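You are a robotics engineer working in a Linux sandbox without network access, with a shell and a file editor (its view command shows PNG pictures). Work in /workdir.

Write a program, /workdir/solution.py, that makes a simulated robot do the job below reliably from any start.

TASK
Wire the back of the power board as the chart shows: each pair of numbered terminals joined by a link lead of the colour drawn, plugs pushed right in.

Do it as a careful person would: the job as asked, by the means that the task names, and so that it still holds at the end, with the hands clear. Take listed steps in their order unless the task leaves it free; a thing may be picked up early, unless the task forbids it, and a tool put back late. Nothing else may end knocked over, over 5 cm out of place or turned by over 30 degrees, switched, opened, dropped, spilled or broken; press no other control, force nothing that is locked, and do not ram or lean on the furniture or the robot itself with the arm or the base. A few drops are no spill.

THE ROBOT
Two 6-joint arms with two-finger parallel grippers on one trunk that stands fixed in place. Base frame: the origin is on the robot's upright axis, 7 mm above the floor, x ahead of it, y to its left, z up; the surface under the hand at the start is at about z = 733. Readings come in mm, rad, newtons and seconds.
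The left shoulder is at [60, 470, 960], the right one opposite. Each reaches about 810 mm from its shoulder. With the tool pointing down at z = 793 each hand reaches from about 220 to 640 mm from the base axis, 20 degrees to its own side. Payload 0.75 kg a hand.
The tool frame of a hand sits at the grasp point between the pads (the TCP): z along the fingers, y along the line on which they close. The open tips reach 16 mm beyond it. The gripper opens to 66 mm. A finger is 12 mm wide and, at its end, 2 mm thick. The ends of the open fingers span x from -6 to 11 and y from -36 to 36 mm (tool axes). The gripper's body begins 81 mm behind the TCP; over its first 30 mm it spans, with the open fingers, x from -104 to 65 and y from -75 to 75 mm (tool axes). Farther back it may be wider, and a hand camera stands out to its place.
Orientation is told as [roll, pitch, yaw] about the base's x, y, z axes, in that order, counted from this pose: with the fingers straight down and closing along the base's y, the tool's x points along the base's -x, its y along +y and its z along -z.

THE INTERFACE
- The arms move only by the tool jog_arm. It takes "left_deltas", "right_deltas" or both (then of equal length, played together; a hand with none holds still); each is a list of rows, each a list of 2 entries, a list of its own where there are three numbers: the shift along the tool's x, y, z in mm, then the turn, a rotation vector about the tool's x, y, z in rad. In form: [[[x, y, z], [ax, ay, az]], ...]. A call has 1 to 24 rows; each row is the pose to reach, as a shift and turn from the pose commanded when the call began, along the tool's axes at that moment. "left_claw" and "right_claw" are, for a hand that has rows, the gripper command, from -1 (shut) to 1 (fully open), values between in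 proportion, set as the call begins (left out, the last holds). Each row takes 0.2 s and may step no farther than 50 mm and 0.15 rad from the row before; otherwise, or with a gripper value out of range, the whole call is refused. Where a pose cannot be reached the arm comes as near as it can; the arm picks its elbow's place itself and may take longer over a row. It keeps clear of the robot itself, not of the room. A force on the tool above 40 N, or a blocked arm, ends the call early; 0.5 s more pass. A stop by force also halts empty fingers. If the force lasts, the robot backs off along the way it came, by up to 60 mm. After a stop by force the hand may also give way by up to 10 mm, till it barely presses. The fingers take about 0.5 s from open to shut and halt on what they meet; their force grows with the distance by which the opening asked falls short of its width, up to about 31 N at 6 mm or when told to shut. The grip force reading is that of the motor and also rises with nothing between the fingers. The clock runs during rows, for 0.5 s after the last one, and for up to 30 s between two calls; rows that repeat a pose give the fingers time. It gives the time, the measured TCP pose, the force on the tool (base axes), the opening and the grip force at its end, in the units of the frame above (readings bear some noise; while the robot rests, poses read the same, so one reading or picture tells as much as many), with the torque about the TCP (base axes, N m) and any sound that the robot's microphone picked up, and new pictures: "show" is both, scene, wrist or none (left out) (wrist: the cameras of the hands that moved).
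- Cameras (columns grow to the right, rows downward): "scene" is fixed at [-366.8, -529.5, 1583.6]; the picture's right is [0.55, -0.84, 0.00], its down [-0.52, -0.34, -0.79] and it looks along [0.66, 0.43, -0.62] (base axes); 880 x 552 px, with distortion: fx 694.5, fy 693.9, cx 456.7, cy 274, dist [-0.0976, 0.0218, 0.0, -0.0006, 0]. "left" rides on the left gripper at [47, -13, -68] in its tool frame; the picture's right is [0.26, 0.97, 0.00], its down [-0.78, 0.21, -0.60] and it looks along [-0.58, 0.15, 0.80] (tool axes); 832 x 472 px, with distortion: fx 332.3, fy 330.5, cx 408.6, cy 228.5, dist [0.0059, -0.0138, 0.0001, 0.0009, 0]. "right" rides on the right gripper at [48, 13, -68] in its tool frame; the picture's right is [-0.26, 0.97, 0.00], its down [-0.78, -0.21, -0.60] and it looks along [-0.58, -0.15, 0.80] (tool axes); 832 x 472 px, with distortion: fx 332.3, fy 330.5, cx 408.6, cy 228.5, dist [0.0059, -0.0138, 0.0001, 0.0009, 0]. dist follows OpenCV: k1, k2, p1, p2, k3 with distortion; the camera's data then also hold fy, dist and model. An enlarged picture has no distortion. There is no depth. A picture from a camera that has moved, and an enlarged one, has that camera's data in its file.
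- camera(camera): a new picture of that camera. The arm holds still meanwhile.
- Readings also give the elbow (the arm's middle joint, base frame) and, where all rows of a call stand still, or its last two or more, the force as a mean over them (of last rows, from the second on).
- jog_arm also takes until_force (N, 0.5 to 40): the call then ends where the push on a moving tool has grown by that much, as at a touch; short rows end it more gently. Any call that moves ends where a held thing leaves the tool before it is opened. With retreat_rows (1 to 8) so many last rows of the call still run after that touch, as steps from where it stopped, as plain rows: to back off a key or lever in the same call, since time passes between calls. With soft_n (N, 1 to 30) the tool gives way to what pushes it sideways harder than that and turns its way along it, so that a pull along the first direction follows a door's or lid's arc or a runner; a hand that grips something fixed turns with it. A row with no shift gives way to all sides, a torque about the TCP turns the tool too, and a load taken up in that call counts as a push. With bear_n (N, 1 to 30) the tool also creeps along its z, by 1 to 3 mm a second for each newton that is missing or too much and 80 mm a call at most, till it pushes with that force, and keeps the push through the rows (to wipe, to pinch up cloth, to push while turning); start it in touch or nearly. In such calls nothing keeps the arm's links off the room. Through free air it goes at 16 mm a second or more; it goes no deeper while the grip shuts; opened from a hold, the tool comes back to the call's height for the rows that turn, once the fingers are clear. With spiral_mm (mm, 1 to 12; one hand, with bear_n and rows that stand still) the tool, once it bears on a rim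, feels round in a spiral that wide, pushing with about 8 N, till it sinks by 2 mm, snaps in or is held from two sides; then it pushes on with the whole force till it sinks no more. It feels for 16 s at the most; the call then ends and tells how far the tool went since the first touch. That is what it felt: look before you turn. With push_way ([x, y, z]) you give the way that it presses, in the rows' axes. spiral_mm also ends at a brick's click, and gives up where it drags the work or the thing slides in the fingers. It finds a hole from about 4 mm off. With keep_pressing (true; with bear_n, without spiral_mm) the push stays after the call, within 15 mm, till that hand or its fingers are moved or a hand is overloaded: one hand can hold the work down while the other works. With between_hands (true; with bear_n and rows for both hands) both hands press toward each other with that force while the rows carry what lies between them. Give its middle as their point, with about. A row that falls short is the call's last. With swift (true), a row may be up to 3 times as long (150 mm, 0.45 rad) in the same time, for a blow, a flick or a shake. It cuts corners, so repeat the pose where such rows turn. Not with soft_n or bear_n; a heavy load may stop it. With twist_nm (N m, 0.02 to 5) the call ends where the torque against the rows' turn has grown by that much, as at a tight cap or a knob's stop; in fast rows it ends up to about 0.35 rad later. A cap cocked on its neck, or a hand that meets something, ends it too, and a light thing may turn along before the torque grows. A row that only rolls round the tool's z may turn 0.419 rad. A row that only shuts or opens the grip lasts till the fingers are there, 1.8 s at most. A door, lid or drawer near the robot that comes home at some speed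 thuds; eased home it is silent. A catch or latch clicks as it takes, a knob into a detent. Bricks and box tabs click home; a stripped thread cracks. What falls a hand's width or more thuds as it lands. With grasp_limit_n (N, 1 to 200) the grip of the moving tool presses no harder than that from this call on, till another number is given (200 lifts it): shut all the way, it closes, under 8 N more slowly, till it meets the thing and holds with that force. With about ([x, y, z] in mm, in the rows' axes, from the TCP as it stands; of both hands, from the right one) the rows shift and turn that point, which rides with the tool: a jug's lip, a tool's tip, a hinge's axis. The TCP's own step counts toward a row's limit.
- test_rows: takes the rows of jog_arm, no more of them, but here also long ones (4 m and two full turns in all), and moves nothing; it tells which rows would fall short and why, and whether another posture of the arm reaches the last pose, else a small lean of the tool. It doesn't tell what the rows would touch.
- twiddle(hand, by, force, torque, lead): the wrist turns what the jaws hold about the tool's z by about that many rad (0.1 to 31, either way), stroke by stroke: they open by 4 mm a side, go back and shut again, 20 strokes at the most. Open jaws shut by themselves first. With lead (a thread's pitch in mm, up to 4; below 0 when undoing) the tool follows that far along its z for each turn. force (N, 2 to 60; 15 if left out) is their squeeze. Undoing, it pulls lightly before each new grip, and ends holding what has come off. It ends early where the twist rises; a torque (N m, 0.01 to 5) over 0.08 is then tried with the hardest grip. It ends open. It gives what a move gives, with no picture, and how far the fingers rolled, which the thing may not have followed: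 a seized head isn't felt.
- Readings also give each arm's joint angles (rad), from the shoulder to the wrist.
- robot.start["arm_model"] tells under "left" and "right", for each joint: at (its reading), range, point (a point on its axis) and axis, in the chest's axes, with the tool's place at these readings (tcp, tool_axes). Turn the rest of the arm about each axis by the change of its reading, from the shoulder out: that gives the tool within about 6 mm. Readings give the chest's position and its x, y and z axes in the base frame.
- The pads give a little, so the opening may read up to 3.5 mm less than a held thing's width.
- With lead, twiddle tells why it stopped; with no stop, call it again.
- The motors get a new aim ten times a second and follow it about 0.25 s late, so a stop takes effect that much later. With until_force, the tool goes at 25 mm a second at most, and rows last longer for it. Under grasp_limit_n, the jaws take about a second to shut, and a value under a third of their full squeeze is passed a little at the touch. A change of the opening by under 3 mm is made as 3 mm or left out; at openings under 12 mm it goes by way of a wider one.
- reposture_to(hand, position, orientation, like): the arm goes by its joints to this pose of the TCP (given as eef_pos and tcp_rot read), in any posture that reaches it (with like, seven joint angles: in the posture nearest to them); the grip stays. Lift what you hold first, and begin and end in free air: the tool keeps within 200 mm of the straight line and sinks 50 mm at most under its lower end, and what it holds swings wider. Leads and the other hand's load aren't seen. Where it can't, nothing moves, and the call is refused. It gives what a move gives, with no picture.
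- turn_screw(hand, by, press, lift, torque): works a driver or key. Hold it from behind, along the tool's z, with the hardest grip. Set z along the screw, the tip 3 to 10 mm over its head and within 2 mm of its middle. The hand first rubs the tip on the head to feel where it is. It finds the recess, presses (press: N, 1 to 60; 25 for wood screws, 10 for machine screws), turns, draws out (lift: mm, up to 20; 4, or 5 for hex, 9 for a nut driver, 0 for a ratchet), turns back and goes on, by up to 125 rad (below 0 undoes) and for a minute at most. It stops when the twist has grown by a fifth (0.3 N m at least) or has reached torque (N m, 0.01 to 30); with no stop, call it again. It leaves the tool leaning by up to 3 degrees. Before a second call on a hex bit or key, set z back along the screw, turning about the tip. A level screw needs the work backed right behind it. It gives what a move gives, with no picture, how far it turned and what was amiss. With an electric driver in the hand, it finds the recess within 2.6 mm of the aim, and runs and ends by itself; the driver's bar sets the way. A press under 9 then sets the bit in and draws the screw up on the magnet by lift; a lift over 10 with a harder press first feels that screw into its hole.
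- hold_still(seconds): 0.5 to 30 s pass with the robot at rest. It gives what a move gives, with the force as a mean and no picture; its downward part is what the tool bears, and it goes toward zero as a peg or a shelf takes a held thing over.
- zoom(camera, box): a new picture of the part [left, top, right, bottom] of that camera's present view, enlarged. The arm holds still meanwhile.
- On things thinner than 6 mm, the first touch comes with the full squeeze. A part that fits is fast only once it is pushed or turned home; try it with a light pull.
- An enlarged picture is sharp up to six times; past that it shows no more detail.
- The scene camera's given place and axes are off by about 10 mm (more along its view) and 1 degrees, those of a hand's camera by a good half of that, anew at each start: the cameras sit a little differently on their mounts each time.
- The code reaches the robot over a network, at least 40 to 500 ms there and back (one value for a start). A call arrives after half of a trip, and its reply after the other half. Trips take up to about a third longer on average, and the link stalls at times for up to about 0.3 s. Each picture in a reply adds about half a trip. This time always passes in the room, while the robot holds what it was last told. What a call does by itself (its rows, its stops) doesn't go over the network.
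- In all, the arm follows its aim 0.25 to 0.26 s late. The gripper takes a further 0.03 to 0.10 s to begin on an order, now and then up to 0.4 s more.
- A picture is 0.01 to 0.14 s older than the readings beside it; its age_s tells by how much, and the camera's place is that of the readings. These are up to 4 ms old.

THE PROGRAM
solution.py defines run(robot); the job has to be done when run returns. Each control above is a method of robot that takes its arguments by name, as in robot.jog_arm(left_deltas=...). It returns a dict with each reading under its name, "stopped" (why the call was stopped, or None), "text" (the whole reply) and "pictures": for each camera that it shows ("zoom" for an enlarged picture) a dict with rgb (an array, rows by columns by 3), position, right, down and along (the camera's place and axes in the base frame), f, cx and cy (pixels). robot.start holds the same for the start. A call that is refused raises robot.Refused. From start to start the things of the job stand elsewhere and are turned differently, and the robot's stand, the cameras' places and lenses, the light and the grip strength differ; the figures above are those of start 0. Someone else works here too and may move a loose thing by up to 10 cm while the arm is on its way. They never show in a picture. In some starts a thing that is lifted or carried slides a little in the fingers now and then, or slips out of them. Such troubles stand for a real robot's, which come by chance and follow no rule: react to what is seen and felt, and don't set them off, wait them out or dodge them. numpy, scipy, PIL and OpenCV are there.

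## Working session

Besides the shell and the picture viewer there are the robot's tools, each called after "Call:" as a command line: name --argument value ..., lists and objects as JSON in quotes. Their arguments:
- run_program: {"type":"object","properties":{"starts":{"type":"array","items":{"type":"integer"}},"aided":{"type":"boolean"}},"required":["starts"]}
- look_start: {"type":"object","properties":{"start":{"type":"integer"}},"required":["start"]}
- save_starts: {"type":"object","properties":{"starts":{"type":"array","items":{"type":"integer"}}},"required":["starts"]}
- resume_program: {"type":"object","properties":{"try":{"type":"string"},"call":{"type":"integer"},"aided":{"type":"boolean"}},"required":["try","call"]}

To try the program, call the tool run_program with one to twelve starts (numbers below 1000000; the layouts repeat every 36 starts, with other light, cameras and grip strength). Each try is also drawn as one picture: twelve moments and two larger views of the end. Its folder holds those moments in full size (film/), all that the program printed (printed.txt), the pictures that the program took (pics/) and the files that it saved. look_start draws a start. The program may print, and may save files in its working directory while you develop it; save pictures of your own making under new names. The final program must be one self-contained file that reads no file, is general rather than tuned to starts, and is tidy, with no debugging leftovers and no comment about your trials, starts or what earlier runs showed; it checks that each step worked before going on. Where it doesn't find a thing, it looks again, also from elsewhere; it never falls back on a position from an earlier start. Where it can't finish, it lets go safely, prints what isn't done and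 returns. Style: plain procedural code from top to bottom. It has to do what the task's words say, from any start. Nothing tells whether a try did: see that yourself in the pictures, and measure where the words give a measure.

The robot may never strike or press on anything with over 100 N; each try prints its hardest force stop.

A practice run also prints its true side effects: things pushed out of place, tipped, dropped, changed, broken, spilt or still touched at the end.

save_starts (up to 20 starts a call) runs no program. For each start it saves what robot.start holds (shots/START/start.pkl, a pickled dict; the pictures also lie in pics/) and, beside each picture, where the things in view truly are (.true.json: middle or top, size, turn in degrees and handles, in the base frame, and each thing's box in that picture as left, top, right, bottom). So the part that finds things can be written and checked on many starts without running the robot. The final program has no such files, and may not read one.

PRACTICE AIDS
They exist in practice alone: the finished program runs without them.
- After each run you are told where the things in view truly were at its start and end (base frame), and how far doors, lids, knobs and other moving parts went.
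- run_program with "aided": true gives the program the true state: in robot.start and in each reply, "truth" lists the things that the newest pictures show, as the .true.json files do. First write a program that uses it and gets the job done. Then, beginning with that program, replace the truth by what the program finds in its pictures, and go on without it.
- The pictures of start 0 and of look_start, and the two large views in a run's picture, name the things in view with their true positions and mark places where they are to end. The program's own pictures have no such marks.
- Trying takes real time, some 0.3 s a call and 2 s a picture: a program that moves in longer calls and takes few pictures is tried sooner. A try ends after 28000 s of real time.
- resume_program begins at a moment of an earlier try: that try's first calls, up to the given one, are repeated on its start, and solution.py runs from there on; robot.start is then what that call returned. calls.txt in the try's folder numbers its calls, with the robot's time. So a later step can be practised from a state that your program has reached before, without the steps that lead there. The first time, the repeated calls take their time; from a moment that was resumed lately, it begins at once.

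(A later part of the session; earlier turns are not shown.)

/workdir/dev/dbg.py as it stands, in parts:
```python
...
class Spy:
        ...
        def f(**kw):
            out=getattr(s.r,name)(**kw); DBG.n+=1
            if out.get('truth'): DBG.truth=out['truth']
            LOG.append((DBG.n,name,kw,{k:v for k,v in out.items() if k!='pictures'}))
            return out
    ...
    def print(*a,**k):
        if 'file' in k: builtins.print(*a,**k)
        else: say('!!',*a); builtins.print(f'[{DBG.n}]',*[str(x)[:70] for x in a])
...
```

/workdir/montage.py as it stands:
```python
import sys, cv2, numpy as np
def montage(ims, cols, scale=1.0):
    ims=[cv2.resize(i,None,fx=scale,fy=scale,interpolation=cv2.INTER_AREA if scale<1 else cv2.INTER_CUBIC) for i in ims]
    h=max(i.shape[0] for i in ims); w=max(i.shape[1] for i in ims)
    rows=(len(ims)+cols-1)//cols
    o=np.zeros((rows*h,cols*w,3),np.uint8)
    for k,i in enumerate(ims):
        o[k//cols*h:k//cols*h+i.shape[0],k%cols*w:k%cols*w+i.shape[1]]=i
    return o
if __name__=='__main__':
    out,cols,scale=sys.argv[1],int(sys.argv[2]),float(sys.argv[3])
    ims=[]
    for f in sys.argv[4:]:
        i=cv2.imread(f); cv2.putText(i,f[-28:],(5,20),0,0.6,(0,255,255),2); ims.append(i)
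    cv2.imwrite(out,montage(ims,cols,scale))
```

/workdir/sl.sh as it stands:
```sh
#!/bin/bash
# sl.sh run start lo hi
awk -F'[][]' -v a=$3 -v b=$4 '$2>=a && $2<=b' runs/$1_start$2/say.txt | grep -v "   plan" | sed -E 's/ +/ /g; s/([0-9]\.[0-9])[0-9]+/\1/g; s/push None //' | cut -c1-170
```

Call:
run_program --starts '[2,10,7,31,1,26,12,0,20,35,4,29]' --aided true

```text
start 2: the program ran to its end; ended at 1408 s after 1026 calls; force stops 0; side effects: none; picture: runs/034_start2/film.png
truly, at the start (base frame, mm): yellow link lead middle [582.0, 331.0, 737.0]; yellow link plug middle [528.0, 388.0, 740.0], turned 55.0 degrees; yellow link plug middle [510.0, 361.0, 740.0], turned 55.0 degrees; green link lead middle [551.0, 204.0, 753.0]; green link plug middle [495.0, 221.0, 751.0], turned 36.0 degrees; green link plug middle [442.0, 251.0, 751.0], turned 74.0 degrees; red link lead middle [509.0, 143.0, 750.0]; red link plug middle [453.0, 197.0, 752.0], turned 35.0 degrees; red link plug middle [459.0, 83.0, 752.0], turned 158.0 degrees; black link lead middle [533.0, 80.0, 748.0]; black link plug middle [438.0, 151.0, 751.0], turned 57.0 degrees; black link plug middle [435.0, 121.0, 751.0], turned 86.0 degrees; yellow link lead middle [538.0, -656.0, 737.0]; yellow link plug middle [519.0, -595.0, 740.0], turned 64.0 degrees; yellow link plug middle [446.0, -623.0, 740.0], turned 50.0 degrees; black link lead middle [442.0, -345.0, 749.0]
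truly, at the end (base frame, mm): yellow link lead middle [540.0, -163.0, 854.0]; yellow link plug middle [508.0, -110.0, 794.0], turned 76.0 degrees; yellow link plug middle [510.0, -218.0, 794.0], turned 121.0 degrees; green link lead middle [499.0, -117.0, 824.0]; green link plug middle [503.0, -253.0, 794.0], turned 124.0 degrees; green link plug middle [500.0, -6.0, 794.0], turned 132.0 degrees; red link lead middle [541.0, -22.0, 807.0]; red link plug middle [552.0, -15.0, 794.0], turned 65.0 degrees; red link plug middle [532.0, -61.0, 794.0], turned -156.0 degrees; black link lead middle [487.0, -109.0, 810.0]; black link plug middle [526.0, -10.0, 794.0], turned -153.0 degrees; black link plug middle [463.0, -246.0, 794.0], turned 125.0 degrees; yellow link lead middle [519.0, -140.0, 809.0]; yellow link plug middle [534.0, -115.0, 794.0], turned -46.0 degrees; yellow link plug middle [514.0, -164.0, 794.0], turned 107.0 degrees; black link lead middle [470.0, -179.0, 803.0]
[1005] All seven links are plugged in.
[1026] END z 794.0 odd {5: None, 6: None, 10: None, 12: None}

start 10: the program ran to its end; ended at 1784 s after 1083 calls; force stops 0; side effects: none; picture: runs/034_start10/film.png
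truly, at the start (base frame, mm): yellow link lead middle [619.0, 622.0, 749.0]; yellow link plug middle [543.0, 617.0, 749.0], turned 86.0 degrees; yellow link plug middle [543.0, 627.0, 749.0], turned 83.0 degrees; green link lead middle [502.0, 411.0, 758.0]; green link plug middle [414.0, 428.0, 760.0], turned 28.0 degrees; green link plug middle [405.0, 390.0, 761.0], turned 88.0 degrees; red link lead middle [436.0, 328.0, 758.0]; red link plug middle [382.0, 380.0, 760.0], turned 72.0 degrees; red link plug middle [368.0, 333.0, 760.0], turned 45.0 degrees; black link lead middle [476.0, 319.0, 758.0]; black link plug middle [385.0, 244.0, 760.0], turned 100.0 degrees; black link plug middle [387.0, 282.0, 760.0], turned 93.0 degrees; yellow link lead middle [618.0, -491.0, 746.0]; yellow link plug middle [557.0, -441.0, 749.0], turned 62.0 degrees; yellow link plug middle [542.0, -469.0, 749.0], turned 62.0 degrees; black link lead middle [520.0, -102.0, 757.0]
truly, at the end (base frame, mm): yellow link lead middle [575.0, 64.0, 859.0]; yellow link plug middle [543.0, 100.0, 804.0], turned 75.0 degrees; yellow link plug middle [534.0, 46.0, 804.0], turned 93.0 degrees; green link lead middle [497.0, 94.0, 828.0]; green link plug middle [544.0, -45.0, 804.0], turned 76.0 degrees; green link plug middle [486.0, 201.0, 804.0], turned 68.0 degrees; red link lead middle [557.0, 177.0, 821.0]; red link plug middle [530.0, 153.0, 804.0], turned -69.0 degrees; red link plug middle [539.0, 204.0, 804.0], turned 105.0 degrees; black link lead middle [489.0, 45.0, 806.0]; black link plug middle [500.0, -11.0, 804.0], turned -105.0 degrees; black link plug middle [504.0, 45.0, 804.0], turned 59.0 degrees; yellow link lead middle [558.0, 53.0, 863.0]; yellow link plug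 middle [517.0, 99.0, 804.0], turned 83.0 degrees; yellow link plug middle [542.0, -9.0, 804.0], turned 113.0 degrees; black link lead middle [486.0, 67.0, 829.0]
[197] Socket 8: the left hand lost its plug
[1064] All seven links are plugged in.
[1083] END z 804.0 odd {2: None, 5: None, 6: None, 14: None}

start 7: the program ran to its end; ended at 11839 s after 7880 calls; force stops 8, the hardest at 162 N; side effects: none; picture: runs/034_start7/film.png
truly, at the start (base frame, mm): yellow link lead middle [589.0, 401.0, 739.0]; yellow link plug middle [534.0, 454.0, 741.0], turned 52.0 degrees; yellow link plug middle [514.0, 429.0, 741.0], turned 52.0 degrees; green link lead middle [482.0, 242.0, 749.0]; green link plug middle [390.0, 265.0, 752.0], turned 128.0 degrees; green link plug middle [361.0, 237.0, 752.0], turned 84.0 degrees; red link lead middle [464.0, 168.0, 750.0]; red link plug middle [398.0, 201.0, 752.0], turned 64.0 degrees; red link plug middle [399.0, 164.0, 752.0], turned 98.0 degrees; black link lead middle [457.0, 113.0, 749.0]; black link plug middle [332.0, 147.0, 752.0], turned 41.0 degrees; black link plug middle [376.0, 96.0, 752.0], turned 112.0 degrees; yellow link lead middle [676.0, -605.0, 739.0]; yellow link plug middle [599.0, -590.0, 741.0], turned 91.0 degrees; yellow link plug middle [600.0, -622.0, 741.0], turned 91.0 degrees; black link lead middle [477.0, -373.0, 749.0]
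truly, at the end (base frame, mm): yellow link lead middle [355.0, -169.0, 753.0]; yellow link plug middle [320.0, -171.0, 752.0], turned 173.0 degrees; yellow link plug middle [386.0, -186.0, 752.0], turned -26.0 degrees; green link lead middle [376.0, -20.0, 760.0]; green link plug middle [343.0, 1.0, 752.0], turned 143.0 degrees; green link plug middle [418.0, -16.0, 756.0], turned -60.0 degrees; red link lead middle [516.0, 8.0, 870.0]; red link plug middle [505.0, -16.0, 802.0], turned -118.0 degrees; red link plug middle [524.0, 31.0, 803.0], turned 20.0 degrees; black link lead middle [387.0, -121.0, 769.0]; black link plug middle [387.0, -153.0, 762.0], turned 126.0 degrees; black link plug middle [408.0, -10.0, 760.0], turned 17.0 degrees; yellow link lead middle [482.0, -134.0, 783.0]; yellow link plug middle [410.0, -94.0, 756.0], turned 179.0 degrees; yellow link plug middle [566.0, -159.0, 743.0], turned 168.0 degrees; black link lead middle [368.0, -67.0, 769.0]
ssed 
[5134] Socket 11: the pin did not go in
[5144] revisit 11
[5273] Socket 11: the pin did not go in
[5283] revisit 11
[5409] Socket 11: the pin did not go in
[5419] revisit 11
[5544] Socket 11: the pin did not go in
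[5554] revisit 11
[5676] Socket 11: the pin did not go in
[5686] revisit 11
[5693] revisit 6
[5764] Socket 6: a plug's tail could not be taken
[5769] revisit 6
[5837] Socket 6: a plug's tail could not be taken
[5842] revisit 6
[5904] Socket 6: a plug's tail could not be taken
[5909] revisit 6
[5973] Socket 6: a plug's tail could not be taken
[5978] revisit 6
[6006] Socket 6: stopped in row 3 (right hand): the force on the tool passed 
[6011] While putting a plug down: stopped in row 4 (right hand): the force on the tool passed its limit 
[6060] Socket 12: something is in the right hand's way
[6211] Socket 12: the pin did not go in
[6221] revisit 12
[6249] Socket 12: the right hand lost its plug
[6392] Socket 12: the pin did not go in
[6402] revisit 12
[6551] Socket 12: the pin did not go in
[6562] revisit 12
[6685] Socket 12: the pin did not go in
[6702] Socket 10: a plug was not where it had been seen
[6722] Socket 10: a plug was not where it had been seen
[6781] Socket 10: a plug's tail could not be taken
[6786] revisit 10
[6819] Socket 10: stopped in row 14 (right hand): the held thing left the too
[6864] Socket 10: a plug was not where it had been seen
[6918] Socket 10: a plug was not where it had been seen
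[6972] Socket 10: a plug was not where it had been seen
[7032] Socket 10: a plug was not where it had been seen
[7102] Socket 10: a plug was not where it had been seen
[7106] revisit 2
[7124] Socket 2: a plug was not where it had been seen
[7176] Socket 2: a plug was not where it had been seen
[7219] Socket 2: a plug was not where it had been seen
[7261] Socket 2: a plug was not where it had been seen
[7312] Socket 2: a plug was not where it had been seen
[7371] Socket 2: a plug was not where it had been seen
[7432] Socket 2: a plug was not where it had been seen
[7476] Socket 2: a plug was not where it had been seen
[7527] Socket 2: a plug was not where it had been seen
[7627] Socket 3: a plug's tail could not be taken
[7632] revisit 3
[7691] Socket 3: a plug's tail could not be taken
[7696] revisit 3
[7768] Socket 3: a plug's tail could not be taken
[7773] revisit 3
[7861] Not done: 8 to 9 (yellow), 7 to 11 (yellow), 5 to 6 (red), 10 to 12 (b
[7880] END z 0 odd {1: None, 2: None, 3: None, 4: None, 5: None, 6: None, 7: None, 8: Non

start 31: the program ran to its end; ended at 1616 s after 1165 calls; force stops 1, the hardest at 43 N; side effects: none; picture: runs/034_start31/film.png
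truly, at the start (base frame, mm): yellow link lead middle [698.0, 355.0, 746.0]; yellow link plug middle [651.0, 421.0, 749.0], turned 52.0 degrees; yellow link plug middle [631.0, 396.0, 749.0], turned 52.0 degrees; green link lead middle [516.0, 247.0, 758.0]; green link plug middle [412.0, 264.0, 761.0], turned 117.0 degrees; green link plug middle [410.0, 226.0, 761.0], turned 90.0 degrees; red link lead middle [450.0, 167.0, 758.0]; red link plug middle [409.0, 208.0, 761.0], turned 74.0 degrees; red link plug middle [370.0, 177.0, 761.0], turned 99.0 degrees; black link lead middle [509.0, 86.0, 758.0]; black link plug middle [407.0, 141.0, 761.0], turned 39.0 degrees; black link plug middle [406.0, 63.0, 761.0], turned 112.0 degrees; yellow link lead middle [639.0, -610.0, 746.0]; yellow link plug middle [566.0, -638.0, 749.0], turned 117.0 degrees; yellow link plug middle [581.0, -666.0, 749.0], turned 117.0 degrees; black link lead middle [515.0, -334.0, 758.0]
truly, at the end (base frame, mm): yellow link lead middle [517.0, -153.0, 828.0]; yellow link plug middle [527.0, -210.0, 805.0], turned -55.0 degrees; yellow link plug middle [506.0, -99.0, 805.0], turned 143.0 degrees; green link lead middle [482.0, -109.0, 829.0]; green link plug middle [480.0, 7.0, 805.0], turned 161.0 degrees; green link plug middle [526.0, -246.0, 805.0], turned 142.0 degrees; red link lead middle [521.0, -16.0, 870.0]; red link plug middle [522.0, -45.0, 805.0], turned -138.0 degrees; red link plug middle [534.0, 6.0, 805.0], turned 56.0 degrees; black link lead middle [486.0, -98.0, 820.0]; black link plug middle [507.0, 6.0, 805.0], turned -16.0 degrees; black link plug middle [484.0, -246.0, 805.0], turned 33.0 degrees; yellow link lead middle [539.0, -135.0, 867.0]; yellow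 link plug middle [521.0, -153.0, 805.0], turned 113.0 degrees; yellow link plug middle [533.0, -99.0, 805.0], turned -86.0 degrees; black link lead middle [475.0, -184.0, 808.0]
[798] Socket 2: a plug's tail could not be taken
[803] revisit 2
[1020] Socket 3: stopped in row 1 (right hand): the force on the tool passed 
[1025] revisit 3
[1106] Socket 6 is empty again
[1111] revisit 6
[1144] All seven links are plugged in.
[1165] END z 805.0 odd {5: None, 6: None, 10: None, 12: None}

start 1: the program ran to its end; ended at 4511 s after 2874 calls; force stops 9, the hardest at 50 N; side effects: none; picture: runs/034_start1/film.png
truly, at the start (base frame, mm): yellow link lead middle [718.0, 501.0, 732.0]; yellow link plug middle [652.0, 546.0, 735.0], turned 67.0 degrees; yellow link plug middle [639.0, 516.0, 735.0], turned 67.0 degrees; green link lead middle [478.0, 468.0, 744.0]; green link plug middle [363.0, 466.0, 747.0], turned 99.0 degrees; green link plug middle [367.0, 435.0, 747.0], turned 95.0 degrees; red link lead middle [461.0, 403.0, 744.0]; red link plug middle [390.0, 425.0, 747.0], turned 95.0 degrees; red link plug middle [396.0, 355.0, 747.0], turned 110.0 degrees; black link lead middle [490.0, 338.0, 744.0]; black link plug middle [379.0, 329.0, 747.0], turned 100.0 degrees; black link plug middle [400.0, 241.0, 747.0], turned 121.0 degrees; yellow link lead middle [594.0, -442.0, 732.0]; yellow link plug middle [505.0, -420.0, 735.0], turned 94.0 degrees; yellow link plug middle [531.0, -487.0, 735.0], turned 93.0 degrees; black link lead middle [562.0, -141.0, 744.0]
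truly, at the end (base frame, mm): yellow link lead middle [562.0, 167.0, 793.0]; yellow link plug middle [569.0, 155.0, 781.0], turned -21.0 degrees; yellow link plug middle [513.0, 162.0, 781.0], turned 168.0 degrees; green link lead middle [334.0, 188.0, 734.0]; green link plug middle [383.0, 211.0, 735.0], turned -160.0 degrees; green link plug middle [361.0, 199.0, 735.0], turned -120.0 degrees; red link lead middle [644.0, 142.0, 801.0]; red link plug middle [623.0, 171.0, 781.0], turned -162.0 degrees; red link plug middle [676.0, 163.0, 781.0], turned 7.0 degrees; black link lead middle [468.0, 152.0, 778.0]; black link plug middle [510.0, 194.0, 782.0], turned -44.0 degrees; black link plug middle [453.0, 195.0, 781.0], turned 159.0 degrees; yellow link lead middle [507.0, 168.0, 798.0]; yellow link plug middle [456.0, 152.0, 781.0], turned -103.0 degrees; yellow link plug middle [566.0, 182.0, 781.0], turned -132.0 degrees; black link lead middle [440.0, 27.0, 748.0]
 a plug was not where it had been seen
[1523] Socket 3: a plug's place stayed unclear
[1544] Socket 3: the left hand lost its plug
[1622] Socket 3: a plug's tail could not be taken
[1627] revisit 3
[1652] Socket 3: a plug's place stayed unclear
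[1666] Socket 10 is empty again
[1666] revisit 10
[1708] Socket 10: something is in the left hand's way
[1737] Socket 10: the left hand lost its plug
[1820] Socket 10: a plug's tail could not be taken
[1825] revisit 10
[1842] Socket 10: a plug was not where it had been seen
[1913] Socket 10: a plug's tail could not be taken
[1918] revisit 10
[1946] Socket 10: a plug was not where it had been seen
[1967] Socket 10: stopped in row 2 (left hand): the held thing left the tool;
[1993] Socket 14: a plug was not where it had been seen
[2089] Socket 14: a plug's tail could not be taken
[2094] revisit 14
[2171] Socket 14: a plug's tail could not be taken
[2176] revisit 14
[2253] Socket 14: a plug's tail could not be taken
[2258] revisit 14
[2359] Socket 14: a plug's tail could not be taken
[2378] Socket 2: a black plug lies where it cannot be taken
[2404] Socket 2: the left hand lost its plug
[2449] Socket 2: stopped in row 7 (left hand): the force on the tool passed i
[2484] Socket 2: something is in the left hand's way
[2514] Socket 2: the left hand lost its plug
[2528] Socket 2: a plug was not where it had been seen
[2554] Socket 2: the left hand lost its plug
[2569] Socket 2: a plug was not where it had been seen
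[2596] Socket 2: the left hand lost its plug
[2618] Socket 3: the left hand lost its plug
[2649] Socket 3: stopped in row 8 (left hand): the force on the tool passed i
[2655] While putting a plug down: stopped in row 8 (left hand): the force on the tool passed its limit a
[2683] Socket 3: stopped in row 1 (left hand): the force on the tool passed i
[2708] Socket 3: the left hand lost its plug
[2728] Socket 3: something is in the left hand's way
[2747] Socket 3: stopped in row 5 (left hand): the force on the tool passed i
[2769] Socket 3: stopped in row 1 (left hand): the force on the tool passed i
[2802] Socket 3: something is in the left hand's way
[2808] While putting a plug down: stopped in row 8 (left hand): the force on the tool passed its limit a
[2830] Socket 3: something is in the left hand's way
[2850] Socket 3: something is in the left hand's way
[2855] Not done: 10 to 12 (black), 2 to 14 (black), 3 to 13 (green)
[2874] END z 0 odd {1: None, 2: None, 3: None, 4: None, 5: None, 6: None, 7: None, 8: Non

start 26: the program ran to its end; ended at 1573 s after 1037 calls; force stops 0; side effects: none; picture: runs/034_start26/film.png
truly, at the start (base frame, mm): yellow link lead middle [602.0, 524.0, 752.0]; yellow link plug middle [519.0, 528.0, 754.0], turned 102.0 degrees; yellow link plug middle [532.0, 499.0, 754.0], turned 81.0 degrees; green link lead middle [533.0, 389.0, 763.0]; green link plug middle [404.0, 415.0, 766.0], turned 96.0 degrees; green link plug middle [446.0, 379.0, 766.0], turned 53.0 degrees; red link lead middle [493.0, 299.0, 763.0]; red link plug middle [466.0, 324.0, 766.0], turned 87.0 degrees; red link plug middle [399.0, 316.0, 766.0], turned 78.0 degrees; black link lead middle [521.0, 238.0, 763.0]; black link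 plug middle [413.0, 280.0, 766.0], turned 83.0 degrees; black link plug middle [400.0, 214.0, 766.0], turned 85.0 degrees; yellow link lead middle [670.0, -574.0, 752.0]; yellow link plug middle [640.0, -497.0, 754.0], turned 37.0 degrees; yellow link plug middle [609.0, -525.0, 754.0], turned 32.0 degrees; black link lead middle [458.0, -220.0, 764.0]
truly, at the end (base frame, mm): yellow link lead middle [529.0, 33.0, 827.0]; yellow link plug middle [544.0, 42.0, 811.0], turned 52.0 degrees; yellow link plug middle [527.0, -11.0, 811.0], turned -138.0 degrees; green link lead middle [495.0, 38.0, 835.0]; green link plug middle [524.0, -105.0, 811.0], turned 58.0 degrees; green link plug middle [499.0, 153.0, 811.0], turned 63.0 degrees; red link lead middle [570.0, 122.0, 871.0]; red link plug middle [553.0, 149.0, 811.0], turned 78.0 degrees; red link plug middle [537.0, 98.0, 811.0], turned 85.0 degrees; black link lead middle [493.0, 42.0, 834.0]; black link plug middle [526.0, 151.0, 811.0], turned 68.0 degrees; black link plug middle [482.0, -101.0, 811.0], turned 143.0 degrees; yellow link lead middle [516.0, -12.0, 873.0]; yellow link plug middle [516.0, 45.0, 811.0], turned -61.0 degrees; black link lead middle [492.0, -27.0, 827.0]; black link plug middle [496.0, -8.0, 811.0], turned 146.0 degrees
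[994] Socket 4 is empty again
[994] revisit 4
[1018] All seven links are plugged in.
[1037] END z 811.0 odd {5: None, 6: None, 10: None, 12: None}

start 12: the program ran to its end; ended at 1388 s after 911 calls; force stops 0; side effects: none; picture: runs/034_start12/film.png
truly, at the start (base frame, mm): yellow link lead middle [353.0, 694.0, 734.0]; yellow link plug middle [271.0, 676.0, 737.0], turned 133.0 degrees; yellow link plug middle [325.0, 608.0, 737.0], turned 147.0 degrees; green link lead middle [365.0, 385.0, 748.0]; green link plug middle [305.0, 446.0, 749.0], turned 27.0 degrees; green link plug middle [250.0, 441.0, 749.0], turned 80.0 degrees; red link lead middle [327.0, 370.0, 746.0]; red link plug middle [237.0, 418.0, 749.0], turned 61.0 degrees; red link plug middle [300.0, 347.0, 749.0], turned 62.0 degrees; black link lead middle [349.0, 292.0, 746.0]; black link plug middle [239.0, 333.0, 749.0], turned 29.0 degrees; black link plug middle [277.0, 280.0, 749.0], turned 22.0 degrees; yellow link lead middle [415.0, -490.0, 734.0]; yellow link plug middle [333.0, -466.0, 737.0], turned 99.0 degrees; yellow link plug middle [350.0, -515.0, 737.0], turned 60.0 degrees; black link lead middle [419.0, -173.0, 746.0]
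truly, at the end (base frame, mm): yellow link lead middle [409.0, 83.0, 810.0]; yellow link plug middle [418.0, 98.0, 794.0], turned 53.0 degrees; yellow link plug middle [410.0, 43.0, 794.0], turned -143.0 degrees; green link lead middle [397.0, 73.0, 830.0]; green link plug middle [357.0, 200.0, 794.0], turned 63.0 degrees; red link lead middle [435.0, 177.0, 819.0]; red link plug middle [403.0, 152.0, 794.0], turned -88.0 degrees; red link plug middle [411.0, 204.0, 794.0], turned 79.0 degrees; black link lead middle [369.0, 82.0, 801.0]; black link plug middle [380.0, -52.0, 794.0], turned 24.0 degrees; black link plug middle [384.0, 202.0, 794.0], turned 66.0 degrees; yellow link lead middle [402.0, 43.0, 818.0]; yellow link plug middle [420.0, -13.0, 794.0], turned 150.0 degrees; yellow link plug middle [391.0, 97.0, 794.0], turned -173.0 degrees; black link lead middle [371.0, 27.0, 809.0]; black link plug middle [379.0, 41.0, 794.0], turned 158.0 degrees
[892] All seven links are plugged in.
[911] END z 794.0 odd {5: None, 6: None, 10: None, 12: None}

start 0: the program ran to its end; ended at 1519 s after 1146 calls; force stops 4, the hardest at 50 N; side effects: none; picture: runs/034_start0/film.png
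truly, at the start (base frame, mm): yellow link lead middle [507.0, 532.0, 735.0]; yellow link plug middle [480.0, 590.0, 738.0], turned 77.0 degrees; yellow link plug middle [414.0, 558.0, 738.0], turned 66.0 degrees; green link lead middle [372.0, 432.0, 747.0]; green link plug middle [234.0, 435.0, 750.0], turned 93.0 degrees; green link plug middle [296.0, 390.0, 750.0], turned 107.0 degrees; red link lead middle [331.0, 358.0, 747.0]; red link plug middle [264.0, 373.0, 750.0], turned 84.0 degrees; red link plug middle [256.0, 343.0, 750.0], turned 92.0 degrees; black link lead middle [369.0, 294.0, 747.0]; black link plug middle [252.0, 312.0, 750.0], turned 113.0 degrees; black link plug middle [266.0, 233.0, 750.0], turned 85.0 degrees; yellow link lead middle [414.0, -530.0, 735.0]; yellow link plug middle [360.0, -471.0, 738.0], turned 54.0 degrees; yellow link plug middle [341.0, -497.0, 738.0], turned 54.0 degrees; black link lead middle [342.0, -163.0, 747.0]
truly, at the end (base frame, mm): yellow link lead middle [382.0, 4.0, 816.0]; yellow link plug middle [393.0, -47.0, 796.0], turned 1.0 degrees; yellow link plug middle [368.0, 66.0, 796.0], turned 72.0 degrees; green link lead middle [370.0, 53.0, 833.0]; green link plug middle [338.0, 174.0, 796.0], turned 53.0 degrees; green link plug middle [394.0, -85.0, 796.0], turned 96.0 degrees; red link lead middle [415.0, 141.0, 849.0]; red link plug middle [383.0, 122.0, 796.0], turned -152.0 degrees; red link plug middle [394.0, 176.0, 796.0], turned 73.0 degrees; black link lead middle [362.0, 44.0, 821.0]; black link plug middle [366.0, 175.0, 796.0], turned 69.0 degrees; black link plug middle [350.0, -86.0, 796.0], turned 19.0 degrees; yellow link lead middle [407.0, 24.0, 846.0]; yellow link plug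 middle [386.0, 11.0, 796.0], turned 137.0 degrees; yellow link plug middle [396.0, 67.0, 796.0], turned -129.0 degrees; black link lead middle [342.0, -33.0, 810.0]
[266] Socket 8: a plug sits awkwardly in the fingers
[276] revisit 8
[757] Socket 10: stopped in row 3 (right hand): the force on the tool passed
[764] While putting a plug down: stopped in row 6 (right hand): the held thing left the tool; the comma
[766] revisit 10
[932] Socket 14: stopped in row 3 (left hand): the force on the tool passed 
[937] revisit 14
[955] Socket 14: stopped in row 1 (left hand): the force on the tool passed 
[960] revisit 14
[1090] Socket 13: stopped in row 2 (left hand): the force on the tool passed 
[1095] revisit 13
[1127] All seven links are plugged in.
[1146] END z 796.0 odd {5: None, 6: None, 10: None, 12: None}

start 20: the program ran to its end; ended at 10599 s after 7161 calls; force stops 14, the hardest at 57 N; side effects: none; picture: runs/034_start20/film.png
truly, at the start (base frame, mm): yellow link lead middle [676.0, 336.0, 734.0]; yellow link plug middle [609.0, 375.0, 737.0], turned 67.0 degrees; yellow link plug middle [601.0, 324.0, 737.0], turned 118.0 degrees; green link lead middle [432.0, 224.0, 745.0]; green link plug middle [311.0, 251.0, 748.0], turned 89.0 degrees; green link plug middle [340.0, 215.0, 748.0], turned 76.0 degrees; red link lead middle [343.0, 143.0, 748.0]; red link plug middle [334.0, 193.0, 748.0], turned 43.0 degrees; red link plug middle [295.0, 215.0, 748.0], turned 29.0 degrees; black link lead middle [416.0, 115.0, 745.0]; black link plug middle [305.0, 121.0, 748.0], turned 89.0 degrees; black link plug middle [303.0, 92.0, 748.0], turned 87.0 degrees; yellow link lead middle [605.0, -683.0, 734.0]; yellow link plug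 middle [553.0, -625.0, 737.0], turned 53.0 degrees; yellow link plug middle [534.0, -650.0, 737.0], turned 53.0 degrees; black link lead middle [405.0, -369.0, 745.0]
truly, at the end (base frame, mm): yellow link lead middle [555.0, -225.0, 755.0]; yellow link plug middle [533.0, -195.0, 748.0], turned 174.0 degrees; yellow link plug middle [532.0, -228.0, 753.0], turned -103.0 degrees; green link lead middle [338.0, -12.0, 776.0]; green link plug middle [300.0, 28.0, 739.0], turned 128.0 degrees; green link plug middle [325.0, 16.0, 749.0], turned -141.0 degrees; red link lead middle [305.0, -32.0, 785.0]; red link plug middle [329.0, -68.0, 783.0], turned -71.0 degrees; red link plug middle [307.0, -22.0, 781.0], turned -62.0 degrees; black link lead middle [335.0, -42.0, 775.0]; black link plug middle [272.0, -74.0, 759.0], turned -24.0 degrees; black link plug middle [329.0, -5.0, 755.0], turned -116.0 degrees; yellow link lead middle [523.0, -155.0, 757.0]; yellow link plug middle [499.0, -194.0, 748.0], turned 21.0 degrees; yellow link plug middle [496.0, -154.0, 748.0], turned 17.0 degrees; black link lead middle [389.0, -38.0, 750.0]
s awkwardly in the fingers
[5364] Socket 7: a plug's tail could not be taken
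[5369] revisit 7
[5385] Socket 7: a plug was not where it had been seen
[5497] Socket 7: a plug's tail could not be taken
[5502] revisit 7
[5534] Socket 7: a plug was not where it had been seen
[5573] Socket 7: a yellow plug lies where it cannot be taken
[5624] Socket 7: a plug was not where it had been seen
[5669] Socket 7: a yellow plug lies where it cannot be taken
[5721] Socket 7: a yellow plug lies where it cannot be taken
[5725] revisit 6
[5761] Socket 6: a plug was not where it had been seen
[5788] Socket 6: a plug was not where it had been seen
[5820] Socket 6: a plug was not where it had been seen
[5857] Socket 6: the right hand lost its plug
[5876] Socket 6: a plug was not where it had been seen
[5927] Socket 6: stopped in row 2 (right hand): the force on the tool passed 
[5968] Socket 6: the right hand lost its plug
[5995] Socket 6: a plug was not where it had been seen
[6025] Socket 6: a plug was not where it had been seen
[6115] Socket 12: a plug sits awkwardly in the fingers
[6125] revisit 12
[6219] Socket 12: the right hand lost its plug
[6242] Socket 12: the right hand lost its plug
[6264] Socket 12: the right hand lost its plug
[6295] Socket 12: the right hand lost its plug
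[6335] Socket 12: the right hand lost its plug
[6385] Socket 12: the right hand lost its plug
[6467] Socket 2: the right hand lost its plug
[6484] Socket 2: the right hand lost its plug
[6506] Socket 2: the right hand lost its plug
[6538] Socket 2: the right hand lost its plug
[6578] Socket 2: the right hand lost its plug
[6628] Socket 2: the right hand lost its plug
[6718] Socket 2: a plug sits awkwardly in the fingers
[6728] revisit 2
[6827] Socket 2: the right hand lost its plug
[6857] Socket 13: a plug sits askew in the fingers
[6864] While putting a plug down: stopped in row 8 (right hand): the force on the tool passed its limit 
[6927] Socket 13: a plug sits awkwardly in the fingers
[6937] revisit 13
[6966] Socket 13: the right hand lost its plug
[6984] Socket 13: the right hand lost its plug
[7010] Socket 13: the right hand lost its plug
[7035] Socket 13: the right hand lost its plug
[7065] Socket 13: the right hand lost its plug
[7092] Socket 13: the right hand lost its plug
[7133] Socket 13: the right hand lost its plug
[7140] Not done: 1 to 4 (red), 8 to 9 (yellow), 7 to 11 (yellow), 5 to 6 (red
[7161] END z 0 odd {1: None, 2: None, 3: None, 4: None, 5: None, 6: None, 7: None, 8: Non

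start 35: the program ran to its end; ended at 2102 s after 1163 calls; force stops 0; side effects: none; picture: runs/034_start35/film.png
truly, at the start (base frame, mm): yellow link lead middle [587.0, 573.0, 742.0]; yellow link plug middle [503.0, 601.0, 744.0], turned 62.0 degrees; yellow link plug middle [525.0, 558.0, 744.0], turned 69.0 degrees; green link lead middle [570.0, 336.0, 753.0]; green link plug middle [478.0, 364.0, 756.0], turned 81.0 degrees; green link plug middle [448.0, 353.0, 756.0], turned 77.0 degrees; red link lead middle [499.0, 260.0, 754.0]; red link plug middle [495.0, 329.0, 756.0], turned 32.0 degrees; red link plug middle [414.0, 282.0, 756.0], turned 77.0 degrees; black link lead middle [535.0, 200.0, 753.0]; black link plug middle [430.0, 253.0, 756.0], turned 76.0 degrees; black link plug middle [420.0, 194.0, 756.0], turned 57.0 degrees; yellow link lead middle [612.0, -590.0, 742.0]; yellow link plug middle [564.0, -527.0, 744.0], turned 49.0 degrees; yellow link plug middle [543.0, -551.0, 744.0], turned 48.0 degrees; black link lead middle [473.0, -210.0, 753.0]
truly, at the end (base frame, mm): yellow link lead middle [506.0, -38.0, 822.0]; yellow link plug middle [509.0, -92.0, 799.0], turned 173.0 degrees; yellow link plug middle [508.0, 17.0, 799.0], turned 151.0 degrees; green link lead middle [496.0, 9.0, 819.0]; green link plug middle [503.0, -127.0, 799.0], turned 12.0 degrees; green link plug middle [501.0, 123.0, 799.0], turned 82.0 degrees; red link lead middle [545.0, 88.0, 864.0]; red link plug middle [532.0, 66.0, 799.0], turned -122.0 degrees; red link plug middle [553.0, 114.0, 799.0], turned 51.0 degrees; black link lead middle [485.0, 15.0, 810.0]; black link plug middle [527.0, 118.0, 799.0], turned 62.0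 degrees; black link plug middle [462.0, -120.0, 799.0], turned 142.0 degrees; yellow link lead middle [540.0, -26.0, 849.0]; yellow link plug middle [513.0, -37.0, 799.0], turned 146.0 degrees; yellow link plug middle [534.0, 13.0, 799.0], turned -103.0 degrees; black link lead middle [459.0, -58.0, 799.0]
[133] rake True
[152] rake True
[170] rake True
[188] rake True
[1144] All seven links are plugged in.
[1163] END z 799.0 odd {5: None, 6: None, 10: None, 12: None}

start 4: the program ran to its end; ended at 1715 s after 1030 calls; force stops 1, the hardest at 42 N; side effects: none; picture: runs/034_start4/film.png
truly, at the start (base frame, mm): yellow link lead middle [708.0, 395.0, 738.0]; yellow link plug middle [669.0, 462.0, 741.0], turned 44.0 degrees; yellow link plug middle [613.0, 361.0, 741.0], turned 103.0 degrees; green link lead middle [446.0, 253.0, 750.0]; green link plug middle [327.0, 238.0, 752.0], turned 113.0 degrees; green link plug middle [344.0, 269.0, 752.0], turned 85.0 degrees; red link lead middle [425.0, 209.0, 750.0]; red link plug middle [347.0, 230.0, 752.0], turned 90.0 degrees; red link plug middle [368.0, 206.0, 752.0], turned 67.0 degrees; black link lead middle [512.0, 143.0, 749.0]; black link plug middle [400.0, 172.0, 752.0], turned 99.0 degrees; black link plug middle [400.0, 138.0, 752.0], turned 68.0 degrees; yellow link lead middle [493.0, -649.0, 738.0]; yellow link plug middle [389.0, -654.0, 741.0], turned 114.0 degrees; yellow link plug middle [467.0, -690.0, 741.0], turned 86.0 degrees; black link lead middle [526.0, -296.0, 749.0]
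truly, at the end (base frame, mm): yellow link lead middle [489.0, -96.0, 814.0]; yellow link plug middle [478.0, -47.0, 795.0], turned -92.0 degrees; yellow link plug middle [504.0, -153.0, 795.0], turned -144.0 degrees; green link lead middle [461.0, -70.0, 825.0]; green link plug middle [447.0, 54.0, 795.0], turned 163.0 degrees; green link plug middle [506.0, -189.0, 795.0], turned 162.0 degrees; red link lead middle [527.0, 25.0, 844.0]; red link plug middle [500.0, 57.0, 795.0], turned 93.0 degrees; red link plug middle [491.0, 6.0, 795.0], turned 54.0 degrees; black link lead middle [463.0, -51.0, 805.0]; black link plug middle [473.0, 55.0, 795.0], turned 65.0 degrees; black link plug middle [465.0, -191.0, 795.0], turned 115.0 degrees; yellow link lead middle [501.0, -83.0, 814.0]; yellow link plug middle [496.0, -99.0, 795.0], turned 110.0 degrees; yellow link plug middle [505.0, -46.0, 795.0], turned -162.0 degrees; black link lead middle [448.0, -159.0, 796.0]
[115] Socket 1: stopped in row 1 (left hand): the force on the tool passed i
[120] revisit 1
[354] Socket 11: the right hand lost its plug
[1011] All seven links are plugged in.
[1030] END z 795.0 odd {5: None, 6: None, 10: None, 12: None}

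start 29: the program ran to its end; ended at 1861 s after 1048 calls; force stops 1, the hardest at 47 N; side effects: none; picture: runs/034_start29/film.png
truly, at the start (base frame, mm): yellow link lead middle [595.0, 432.0, 734.0]; yellow link plug middle [567.0, 507.0, 736.0], turned 57.0 degrees; yellow link plug middle [511.0, 457.0, 736.0], turned 44.0 degrees; green link lead middle [386.0, 223.0, 746.0]; green link plug middle [325.0, 293.0, 748.0], turned 86.0 degrees; green link plug middle [277.0, 285.0, 748.0], turned 66.0 degrees; red link lead middle [361.0, 199.0, 745.0]; red link plug middle [291.0, 212.0, 748.0], turned 92.0 degrees; red link plug middle [292.0, 182.0, 748.0], turned 92.0 degrees; black link lead middle [394.0, 108.0, 745.0]; black link plug middle [308.0, 158.0, 748.0], turned 65.0 degrees; black link plug middle [271.0, 119.0, 748.0], turned 40.0 degrees; yellow link lead middle [634.0, -641.0, 736.0]; yellow link plug middle [549.0, -651.0, 737.0], turned 96.0 degrees; yellow link plug middle [573.0, -627.0, 736.0], turned 71.0 degrees; black link lead middle [400.0, -324.0, 746.0]
truly, at the end (base frame, mm): yellow link lead middle [442.0, -115.0, 811.0]; yellow link plug middle [419.0, -67.0, 791.0], turned 39.0 degrees; yellow link plug middle [443.0, -173.0, 791.0], turned 153.0 degrees; green link lead middle [404.0, -80.0, 805.0]; green link plug middle [445.0, -209.0, 791.0], turned 17.0 degrees; green link plug middle [390.0, 35.0, 791.0], turned 150.0 degrees; red link lead middle [456.0, 6.0, 851.0]; red link plug middle [433.0, -14.0, 791.0], turned -136.0 degrees; red link plug middle [443.0, 37.0, 791.0], turned 63.0 degrees; black link lead middle [402.0, -80.0, 801.0]; black link plug middle [403.0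, -210.0, 791.0], turned 4.0 degrees; black link plug middle [416.0, 36.0, 791.0], turned 117.0 degrees; yellow link lead middle [452.0, -88.0, 802.0]; yellow link plug middle [446.0, -66.0, 791.0], turned -50.0 degrees; yellow link plug middle [436.0, -119.0, 791.0], turned 129.0 degrees; black link lead middle [397.0, -144.0, 796.0]
[178] Socket 4: stopped in row 1 (left hand): the force on the tool passed i
[183] revisit 4
[745] Socket 2: the right hand lost its plug
[1027] All seven links are plugged in.
[1048] END z 791.0 odd {5: None, 6: None, 10: None, 12: None}
```

```bash
cd /workdir; for s in 7 1 20; do echo "== $s"; grep "=== FIT\|!!\|SEATED\|\] ring" runs/034_start$s/say.txt | sed -E 's/ +/ /g' | cut -c1-90 | awk '/!!/{n++} n<4' | tail -14; done
```

```text
== 7
[65] === FIT red 1 left
[97] ring 1 [-0.03 0.39 0. ]
[124] SEATED 1 True cord None [([493.0, 18.0, 795.0], 1)]
[124] === FIT red 4 left
[137] !! Socket 4: the left hand lost its plug
[142] === FIT red 4 left
[179] ring 4 [ 0.96 -0.11 0. ]
[205] !! Socket 4: stopped in row 3 (left hand): the force on the tool passed its limit at
[211] === FIT yellow 9 right
[250] ring 9 None
[284] !! Socket 9: a plug's tail could not be taken
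== 1
[520] ring 11 [ 2.82 -1.46 0. ]
[549] SEATED 11 True cord None [([566.0, 11.0, 792.0], 1)]
[551] === FIT red 5 left
[575] === FIT red 5 left
[616] ring 5 [-1.35 -0.08 0. ]
[641] SEATED 5 True cord None []
[641] === FIT red 6 left
[669] ring 6 [-0.39 0.17 0. ]
[693] SEATED 6 True cord None []
[695] === FIT black 10 left
[725] ring 10 [ 1.03 -0.2 0. ]
[750] SEATED 10 True cord None [([522.0, 63.0, 792.0], 0)]
[750] === FIT black 12 left
[791] ring 12 [ 0.63 -0.22 0. ]
== 20
[126] SEATED 1 True cord None [([443.0, 2.0, 791.0], 0)]
[126] === FIT red 4 left
[156] ring 4 [0.31 0.02 0. ]
[181] SEATED 4 True cord None [([430.0, -48.0, 800.0], 2)]
[183] === FIT yellow 9 right
[220] ring 9 None
[249] !! Socket 9: a plug's tail could not be taken
[254] !! revisit 9
[257] ring 9 None
[259] ring 9 None
[261] ring 9 None
[261] === FIT yellow 9 right
[300] ring 9 None
[322] !! Socket 9: the fingers slid off a plug's tail
```

```bash
cd /workdir && for d in runs/034_*; do echo $d $(ls -l --time-style=+%H:%M $d/d0*.jpg | awk '{print $6}' | sort | sed -n '1p;$p') $(ls -l --time-style=+%H:%M $d/film.png $d/say.txt| awk '{print $6}'); done; ./sl.sh 034 7 179 206; echo; ./sl.sh 034 20 155 181
```

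```text
runs/034_start0 13:20 14:02 00:00 14:09
runs/034_start1 13:20 14:00 00:00 15:12
runs/034_start10 13:20 14:02 00:00 14:06
runs/034_start12 13:20 14:02 00:00 14:02
runs/034_start2 13:20 13:59 00:00 14:00
runs/034_start20 13:20 13:59 00:00 18:57
runs/034_start26 13:20 14:04 00:00 14:05
runs/034_start29 13:20 14:05 00:00 14:06
runs/034_start31 13:20 14:02 00:00 14:08
runs/034_start35 13:20 14:06 00:00 14:16
runs/034_start4 13:20 14:05 00:00 14:08
runs/034_start7 13:20 13:49 00:00 20:14
[179] held angle 20 y 0.5 out 19.7 tip [ 9.9 0.4 43.5] s47 w 7.9 world y-127 t0 truth[479.0, -31.0, 819.0] y-114.0 t1
[179] ring 4 [ 0.9 -0.1 0. ]
[180] at [ 9.2 78.5 12.9] miss [ 0.0 -0.4 -0.0] F [8.2, -12.2, -2.4] w 7.9
[181] at [ 8.9 78.5 7.9] miss [-0.2 -0.5 1.9] push [0. 0. 0.] F [-0.8, 2.0, 5.1] w 7.9
[182] at [10.0 77.0 7.7] miss [ 0.9 -2. 4.2] push [0. 0. 0.] F [-8.2, 9.2, 3.9] w 7.9
[183] at [ 9.4 77.9 9.9] miss [-0.7 0.9 -1.8] push [0. 0. 0.] F [-6.8, 9.1, 0.2] w 7.9
[184] at [12.7 74.2 10.4] miss [-0.8 0.1 -0.2] F [-7.4, 10.7, 0.3] w 7.9
[185] at [13.5 74.4 3.6] miss [-0.0 0.3 -0.5] push [-0. -0. -1.5] F [-3.3, 4.0, 4.2] w 7.9
[186] at [13.9 73.8 -0.2] miss [ 0.3 -0.6 -1.4] push [-0. -0. -4.] F [1.8, -3.0, 8.3] w 7.9
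[187] at [13.6 73.9 -4.1] miss [ 0.0 -0.5 -1.4] push [-0. -0. -8.] F [3.4, -4.5, 11.2] w 7.9
[188] at [13.7 74.3 -5.0] miss [ 0.0 0.4 -0.8] push [0. 0. 0.] F [-1.5, 1.4, 3.1] w 7.9
[190] at [16.6 71.2 7.6] miss [-0.0 0.6 -1.2] F [-8.7, 10.7, -1.0] w 14.9
[191] at [16.5 71.3 8.0] miss [-0.1 0.7 -0.7] F [10.6, -13.3, -2.9] w 14.9
[192] at [16.2 71.2 6.7] miss [-0.4 0.7 -2.0] F [9.7, -11.5, -3.4] w 14.9
[193] at [16.4 71.5 8.4] miss [-0.2 0.9 -0.3] F [-1.6, 1.3, -4.4] w 14.9
[195] at [16.5 70.3 8.6 ] miss [-0.1 -0.2 -0.7 ] push [ 0. 0. -12.] F [2.1, -2.6, 17.2] w 4.8
[196] at [15.9 70.8 8.3] miss [-0.7 0.3 -0.2] push [ 0. 0. -18.8] F [-0.5, 0.3, 21.8] w 4.8
[197] at [16.2 70.6 7.8] miss [-0.5 0.0 -0.5] push [ 0. 0. -26.] F [3.9, -5.2, 30.6] w 5.0
[198] at [16.1 71. 7.5] miss [-0.6 0.4 -0.2] push [ 3. 0. -28.0] F [0.1, -4.2, 29.0] w 5.0
[199] at [16. 70.3 4.9] miss [-0.7 -0.2 -2.6] push [ -3. 0. -29.8] F [11.0, -9.9, 37.2] w 5.8
[200] at [15.7 71.1 4.7] miss [-1.0 0.5 -0.1] push [ 0. 3. -26.7] F [-7.5, 5.6, 27.5] w 5.8
[201] at [15.3 70.7 4.7] miss [-1.3 0.2 0.0] push [ 0. -3. -29.4] F [-7.4, 11.6, 30.4] w 5.8
[202] at [15.6 70.9 4.5] miss [-1.1 0.3 -0.2 ] push [ 0. 0. -32.3] F [3.2, -3.7, 36.4] w 5.8
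[203] at [15.6 71.9 5.8] miss [0.0 1.0 1.2] push [0. 0. 0.] F [-8.5, 10.0, 0.5] w 5.8
[203] PRESS left gap 0.2 lean 0.3 w 6.2 d 648 F 0.5 was 1.1
[205] !! Socket 4: stopped in row 3 (left hand): the force on the tool passed its limit at 40 N (the readings are from after the stop); the commanded pose is now the meas

[155] at [14.1 70.8 20.5] miss [-1.3 0.2 0.7 ] F [0.9, -1.1, 2.3] w 8.0
[156] held angle 28 y 0.3 out 18.8 tip [15.2 0.5 40.9] s61 w 8.0 world y-188 t0 truth[427.0, -45.0, 817.0] y-113.0 t1
[156] ring 4 [0.3 0.0 0. ]
[157] at [11.2 75.4 12.8] miss [-0.5 -0.1 0.1] F [6.1, -8.6, -2.7] w 8.0
[158] at [10.9 73.9 6.8] miss [-0.9 -1.6 1.1] push [0. 0. 0.] F [-4.2, 5.7, 2.5] w 8.0
[159] at [11.7 73.2 6.7] miss [-0.2 -2.3 3.4] push [0. 0. 0.] F [-5.3, 8.6, 5.0] w 8.0
[160] at [11.0 73.4 8.6] miss [-0.6 0.3 -2.0] push [0. 0. 0.] F [0.3, 0.4, -4.7] w 8.0
[161] at [15.0 69.8 9.4] miss [-1.4 0.0 -0.2] F [-5.1, 7.8, 0.8] w 8.0
[162] at [17.0 69.5 3.9] miss [ 0.4 -0.3 0.7] push [-0. -0. -1.5] F [-4.2, 4.7, 4.3] w 8.0
[163] at [16.8 69.5 -0.1] miss [-0.2 -0.0 -1.6 ] push [-0. -0. -4.] F [-0.5, -0.8, 7.6] w 8.0
[164] at [16.9 69.4 -4.9] miss [-0.0 -0.0 -2.3 ] push [-0. -0. -8.] F [1.0, -0.1, 11.9] w 8.0
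[165] at [16.5 69.7 -5.0] miss [-0.3 0.2 -0.1] push [0. 0. 0.] F [-4.1, 4.8, -3.5] w 8.0
[167] at [18.3 67.3 8.7] miss [ 0.0 -0.6 -1.2] F [0.0, 0.0, -4.2] w 15.0
[168] at [17.8 68.1 9.6] miss [-0.4 0.1 -0.3] F [7.2, -9.6, -3.8] w 15.0
[170] at [17.7 68.7 8.1] miss [-0.5 0.7 -1.4] push [ 0. 0. -12.] F [-2.7, 4.4, 16.3] w 5.0
[171] at [17.7 68.7 8.1] miss [-0.4 0.6 -0.0] push [ 0. 0. -19.4] F [0.8, -1.0, 23.7] w 5.0
[172] at [17.7 68.5 7.9] miss [-0.5 0.5 -0.2] push [ 0. 0. -25.4] F [-1.1, 2.7, 31.8] w 5.0
[173] at [17.8 68.5 8.0] miss [-0.4 0.5 0.0] push [ 3. 0. -26.7] F [-6.6, 2.7, 30.1] w 5.0
[174] at [17.7 68.6 7.9] miss [-0.5 0.6 -0.1] push [ -3. 0. -27.8] F [6.6, -4.1, 34.5] w 5.0
[175] at [17.8 68.6 7.9] miss [-0.4 0.6 -0.0] push [ 0. 3. -26.3] F [-2.7, 0.2, 31.5] w 5.2
[176] at [17.7 68.7 7.9] miss [-0.5 0.7 -0.0] push [ 0. -3. -26.6] F [-0.9, 5.4, 29.9] w 5.0
[177] at [17.6 68.6 7.9] miss [-0.6 0.6 -0.0] push [ 0. 0. -29.9] F [1.7, -2.1, 31.3] w 5.2
[178] at [17.0 68.7 8.1] miss [-0.6 0.1 0.2] push [0. 0. 0.] F [-0.4, 0.2, -0.9] w 5.2
[178] PRESS left gap 0.2 lean 0.4 w 5.6 d 636 F -0.9 was 1.3
[180] at [ 3.8 82.1 35.2] miss [ -4.5 2.0 -11.3 ] F [6.5, -10.8, -7.8] w 16.0
[181] SEATED 4 True cord None [([430.0, -48.0, 800.0], 2)]
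```

```bash
cd /workdir && cat > mm.py <<'E'
import sys,glob,cv2
from montage import montage
# mm.py cols scale run_start:call[,call..] ...
fs=[]
for a in sys.argv[3:]:
    r,cs=a.split(':'); r,s=r.split('_')
    for c in cs.split(','):
        lo,hi=(c.split('-')*2)[:2]
        fs+=[f for f in sorted(glob.glob(f'runs/{int(r):03d}_start{s}/d*.jpg')) if int(lo)<=int(f.split('/')[-1][1:5])<=int(hi)]
cv2.imwrite('tmp/m.png',montage([cv2.resize(cv2.imread(f),(832,474)) for f in fs],int(sys.argv[1]),float(sys.argv[2]))); print(len(fs))
E
python3 mm.py 3 0.65 34_7:179,206,211 34_20:156,181,183; grep "=== FIT\|!!\|SEATED\|\] ring" runs/034_start1/say.txt | sed -E 's/ +/ /g' | cut -c1-90 | awk -F'[][]' '$2>780 && $2<1000'
```

```text
6
[791] ring 12 [ 0.63 -0.22 0. ]
[813] !! Socket 12: stopped in row 2 (left hand): the force on the tool passed its limit a
[819] !! While putting a plug down: stopped in row 4 (left hand): the held thing left the 
[822] !! revisit 12
[825] ring 12 None
[827] ring 12 None
[829] ring 12 None
[829] === FIT black 12 left
[843] !! Socket 12: a plug was not where it had been seen
[847] === FIT black 12 left
[867] !! Socket 12: a plug was not where it had been seen
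[871] === FIT black 12 left
[892] !! Socket 12: a plug was not where it had been seen
[896] === FIT black 12 left
[917] !! Socket 12: a plug was not where it had been seen
[921] === FIT black 12 left
[943] !! Socket 12: a plug was not where it had been seen
[947] === FIT black 12 left
[970] !! Socket 12: a plug was not where it had been seen
[974] === FIT black 12 left
[997] !! Socket 12: a plug was not where it had been seen
```

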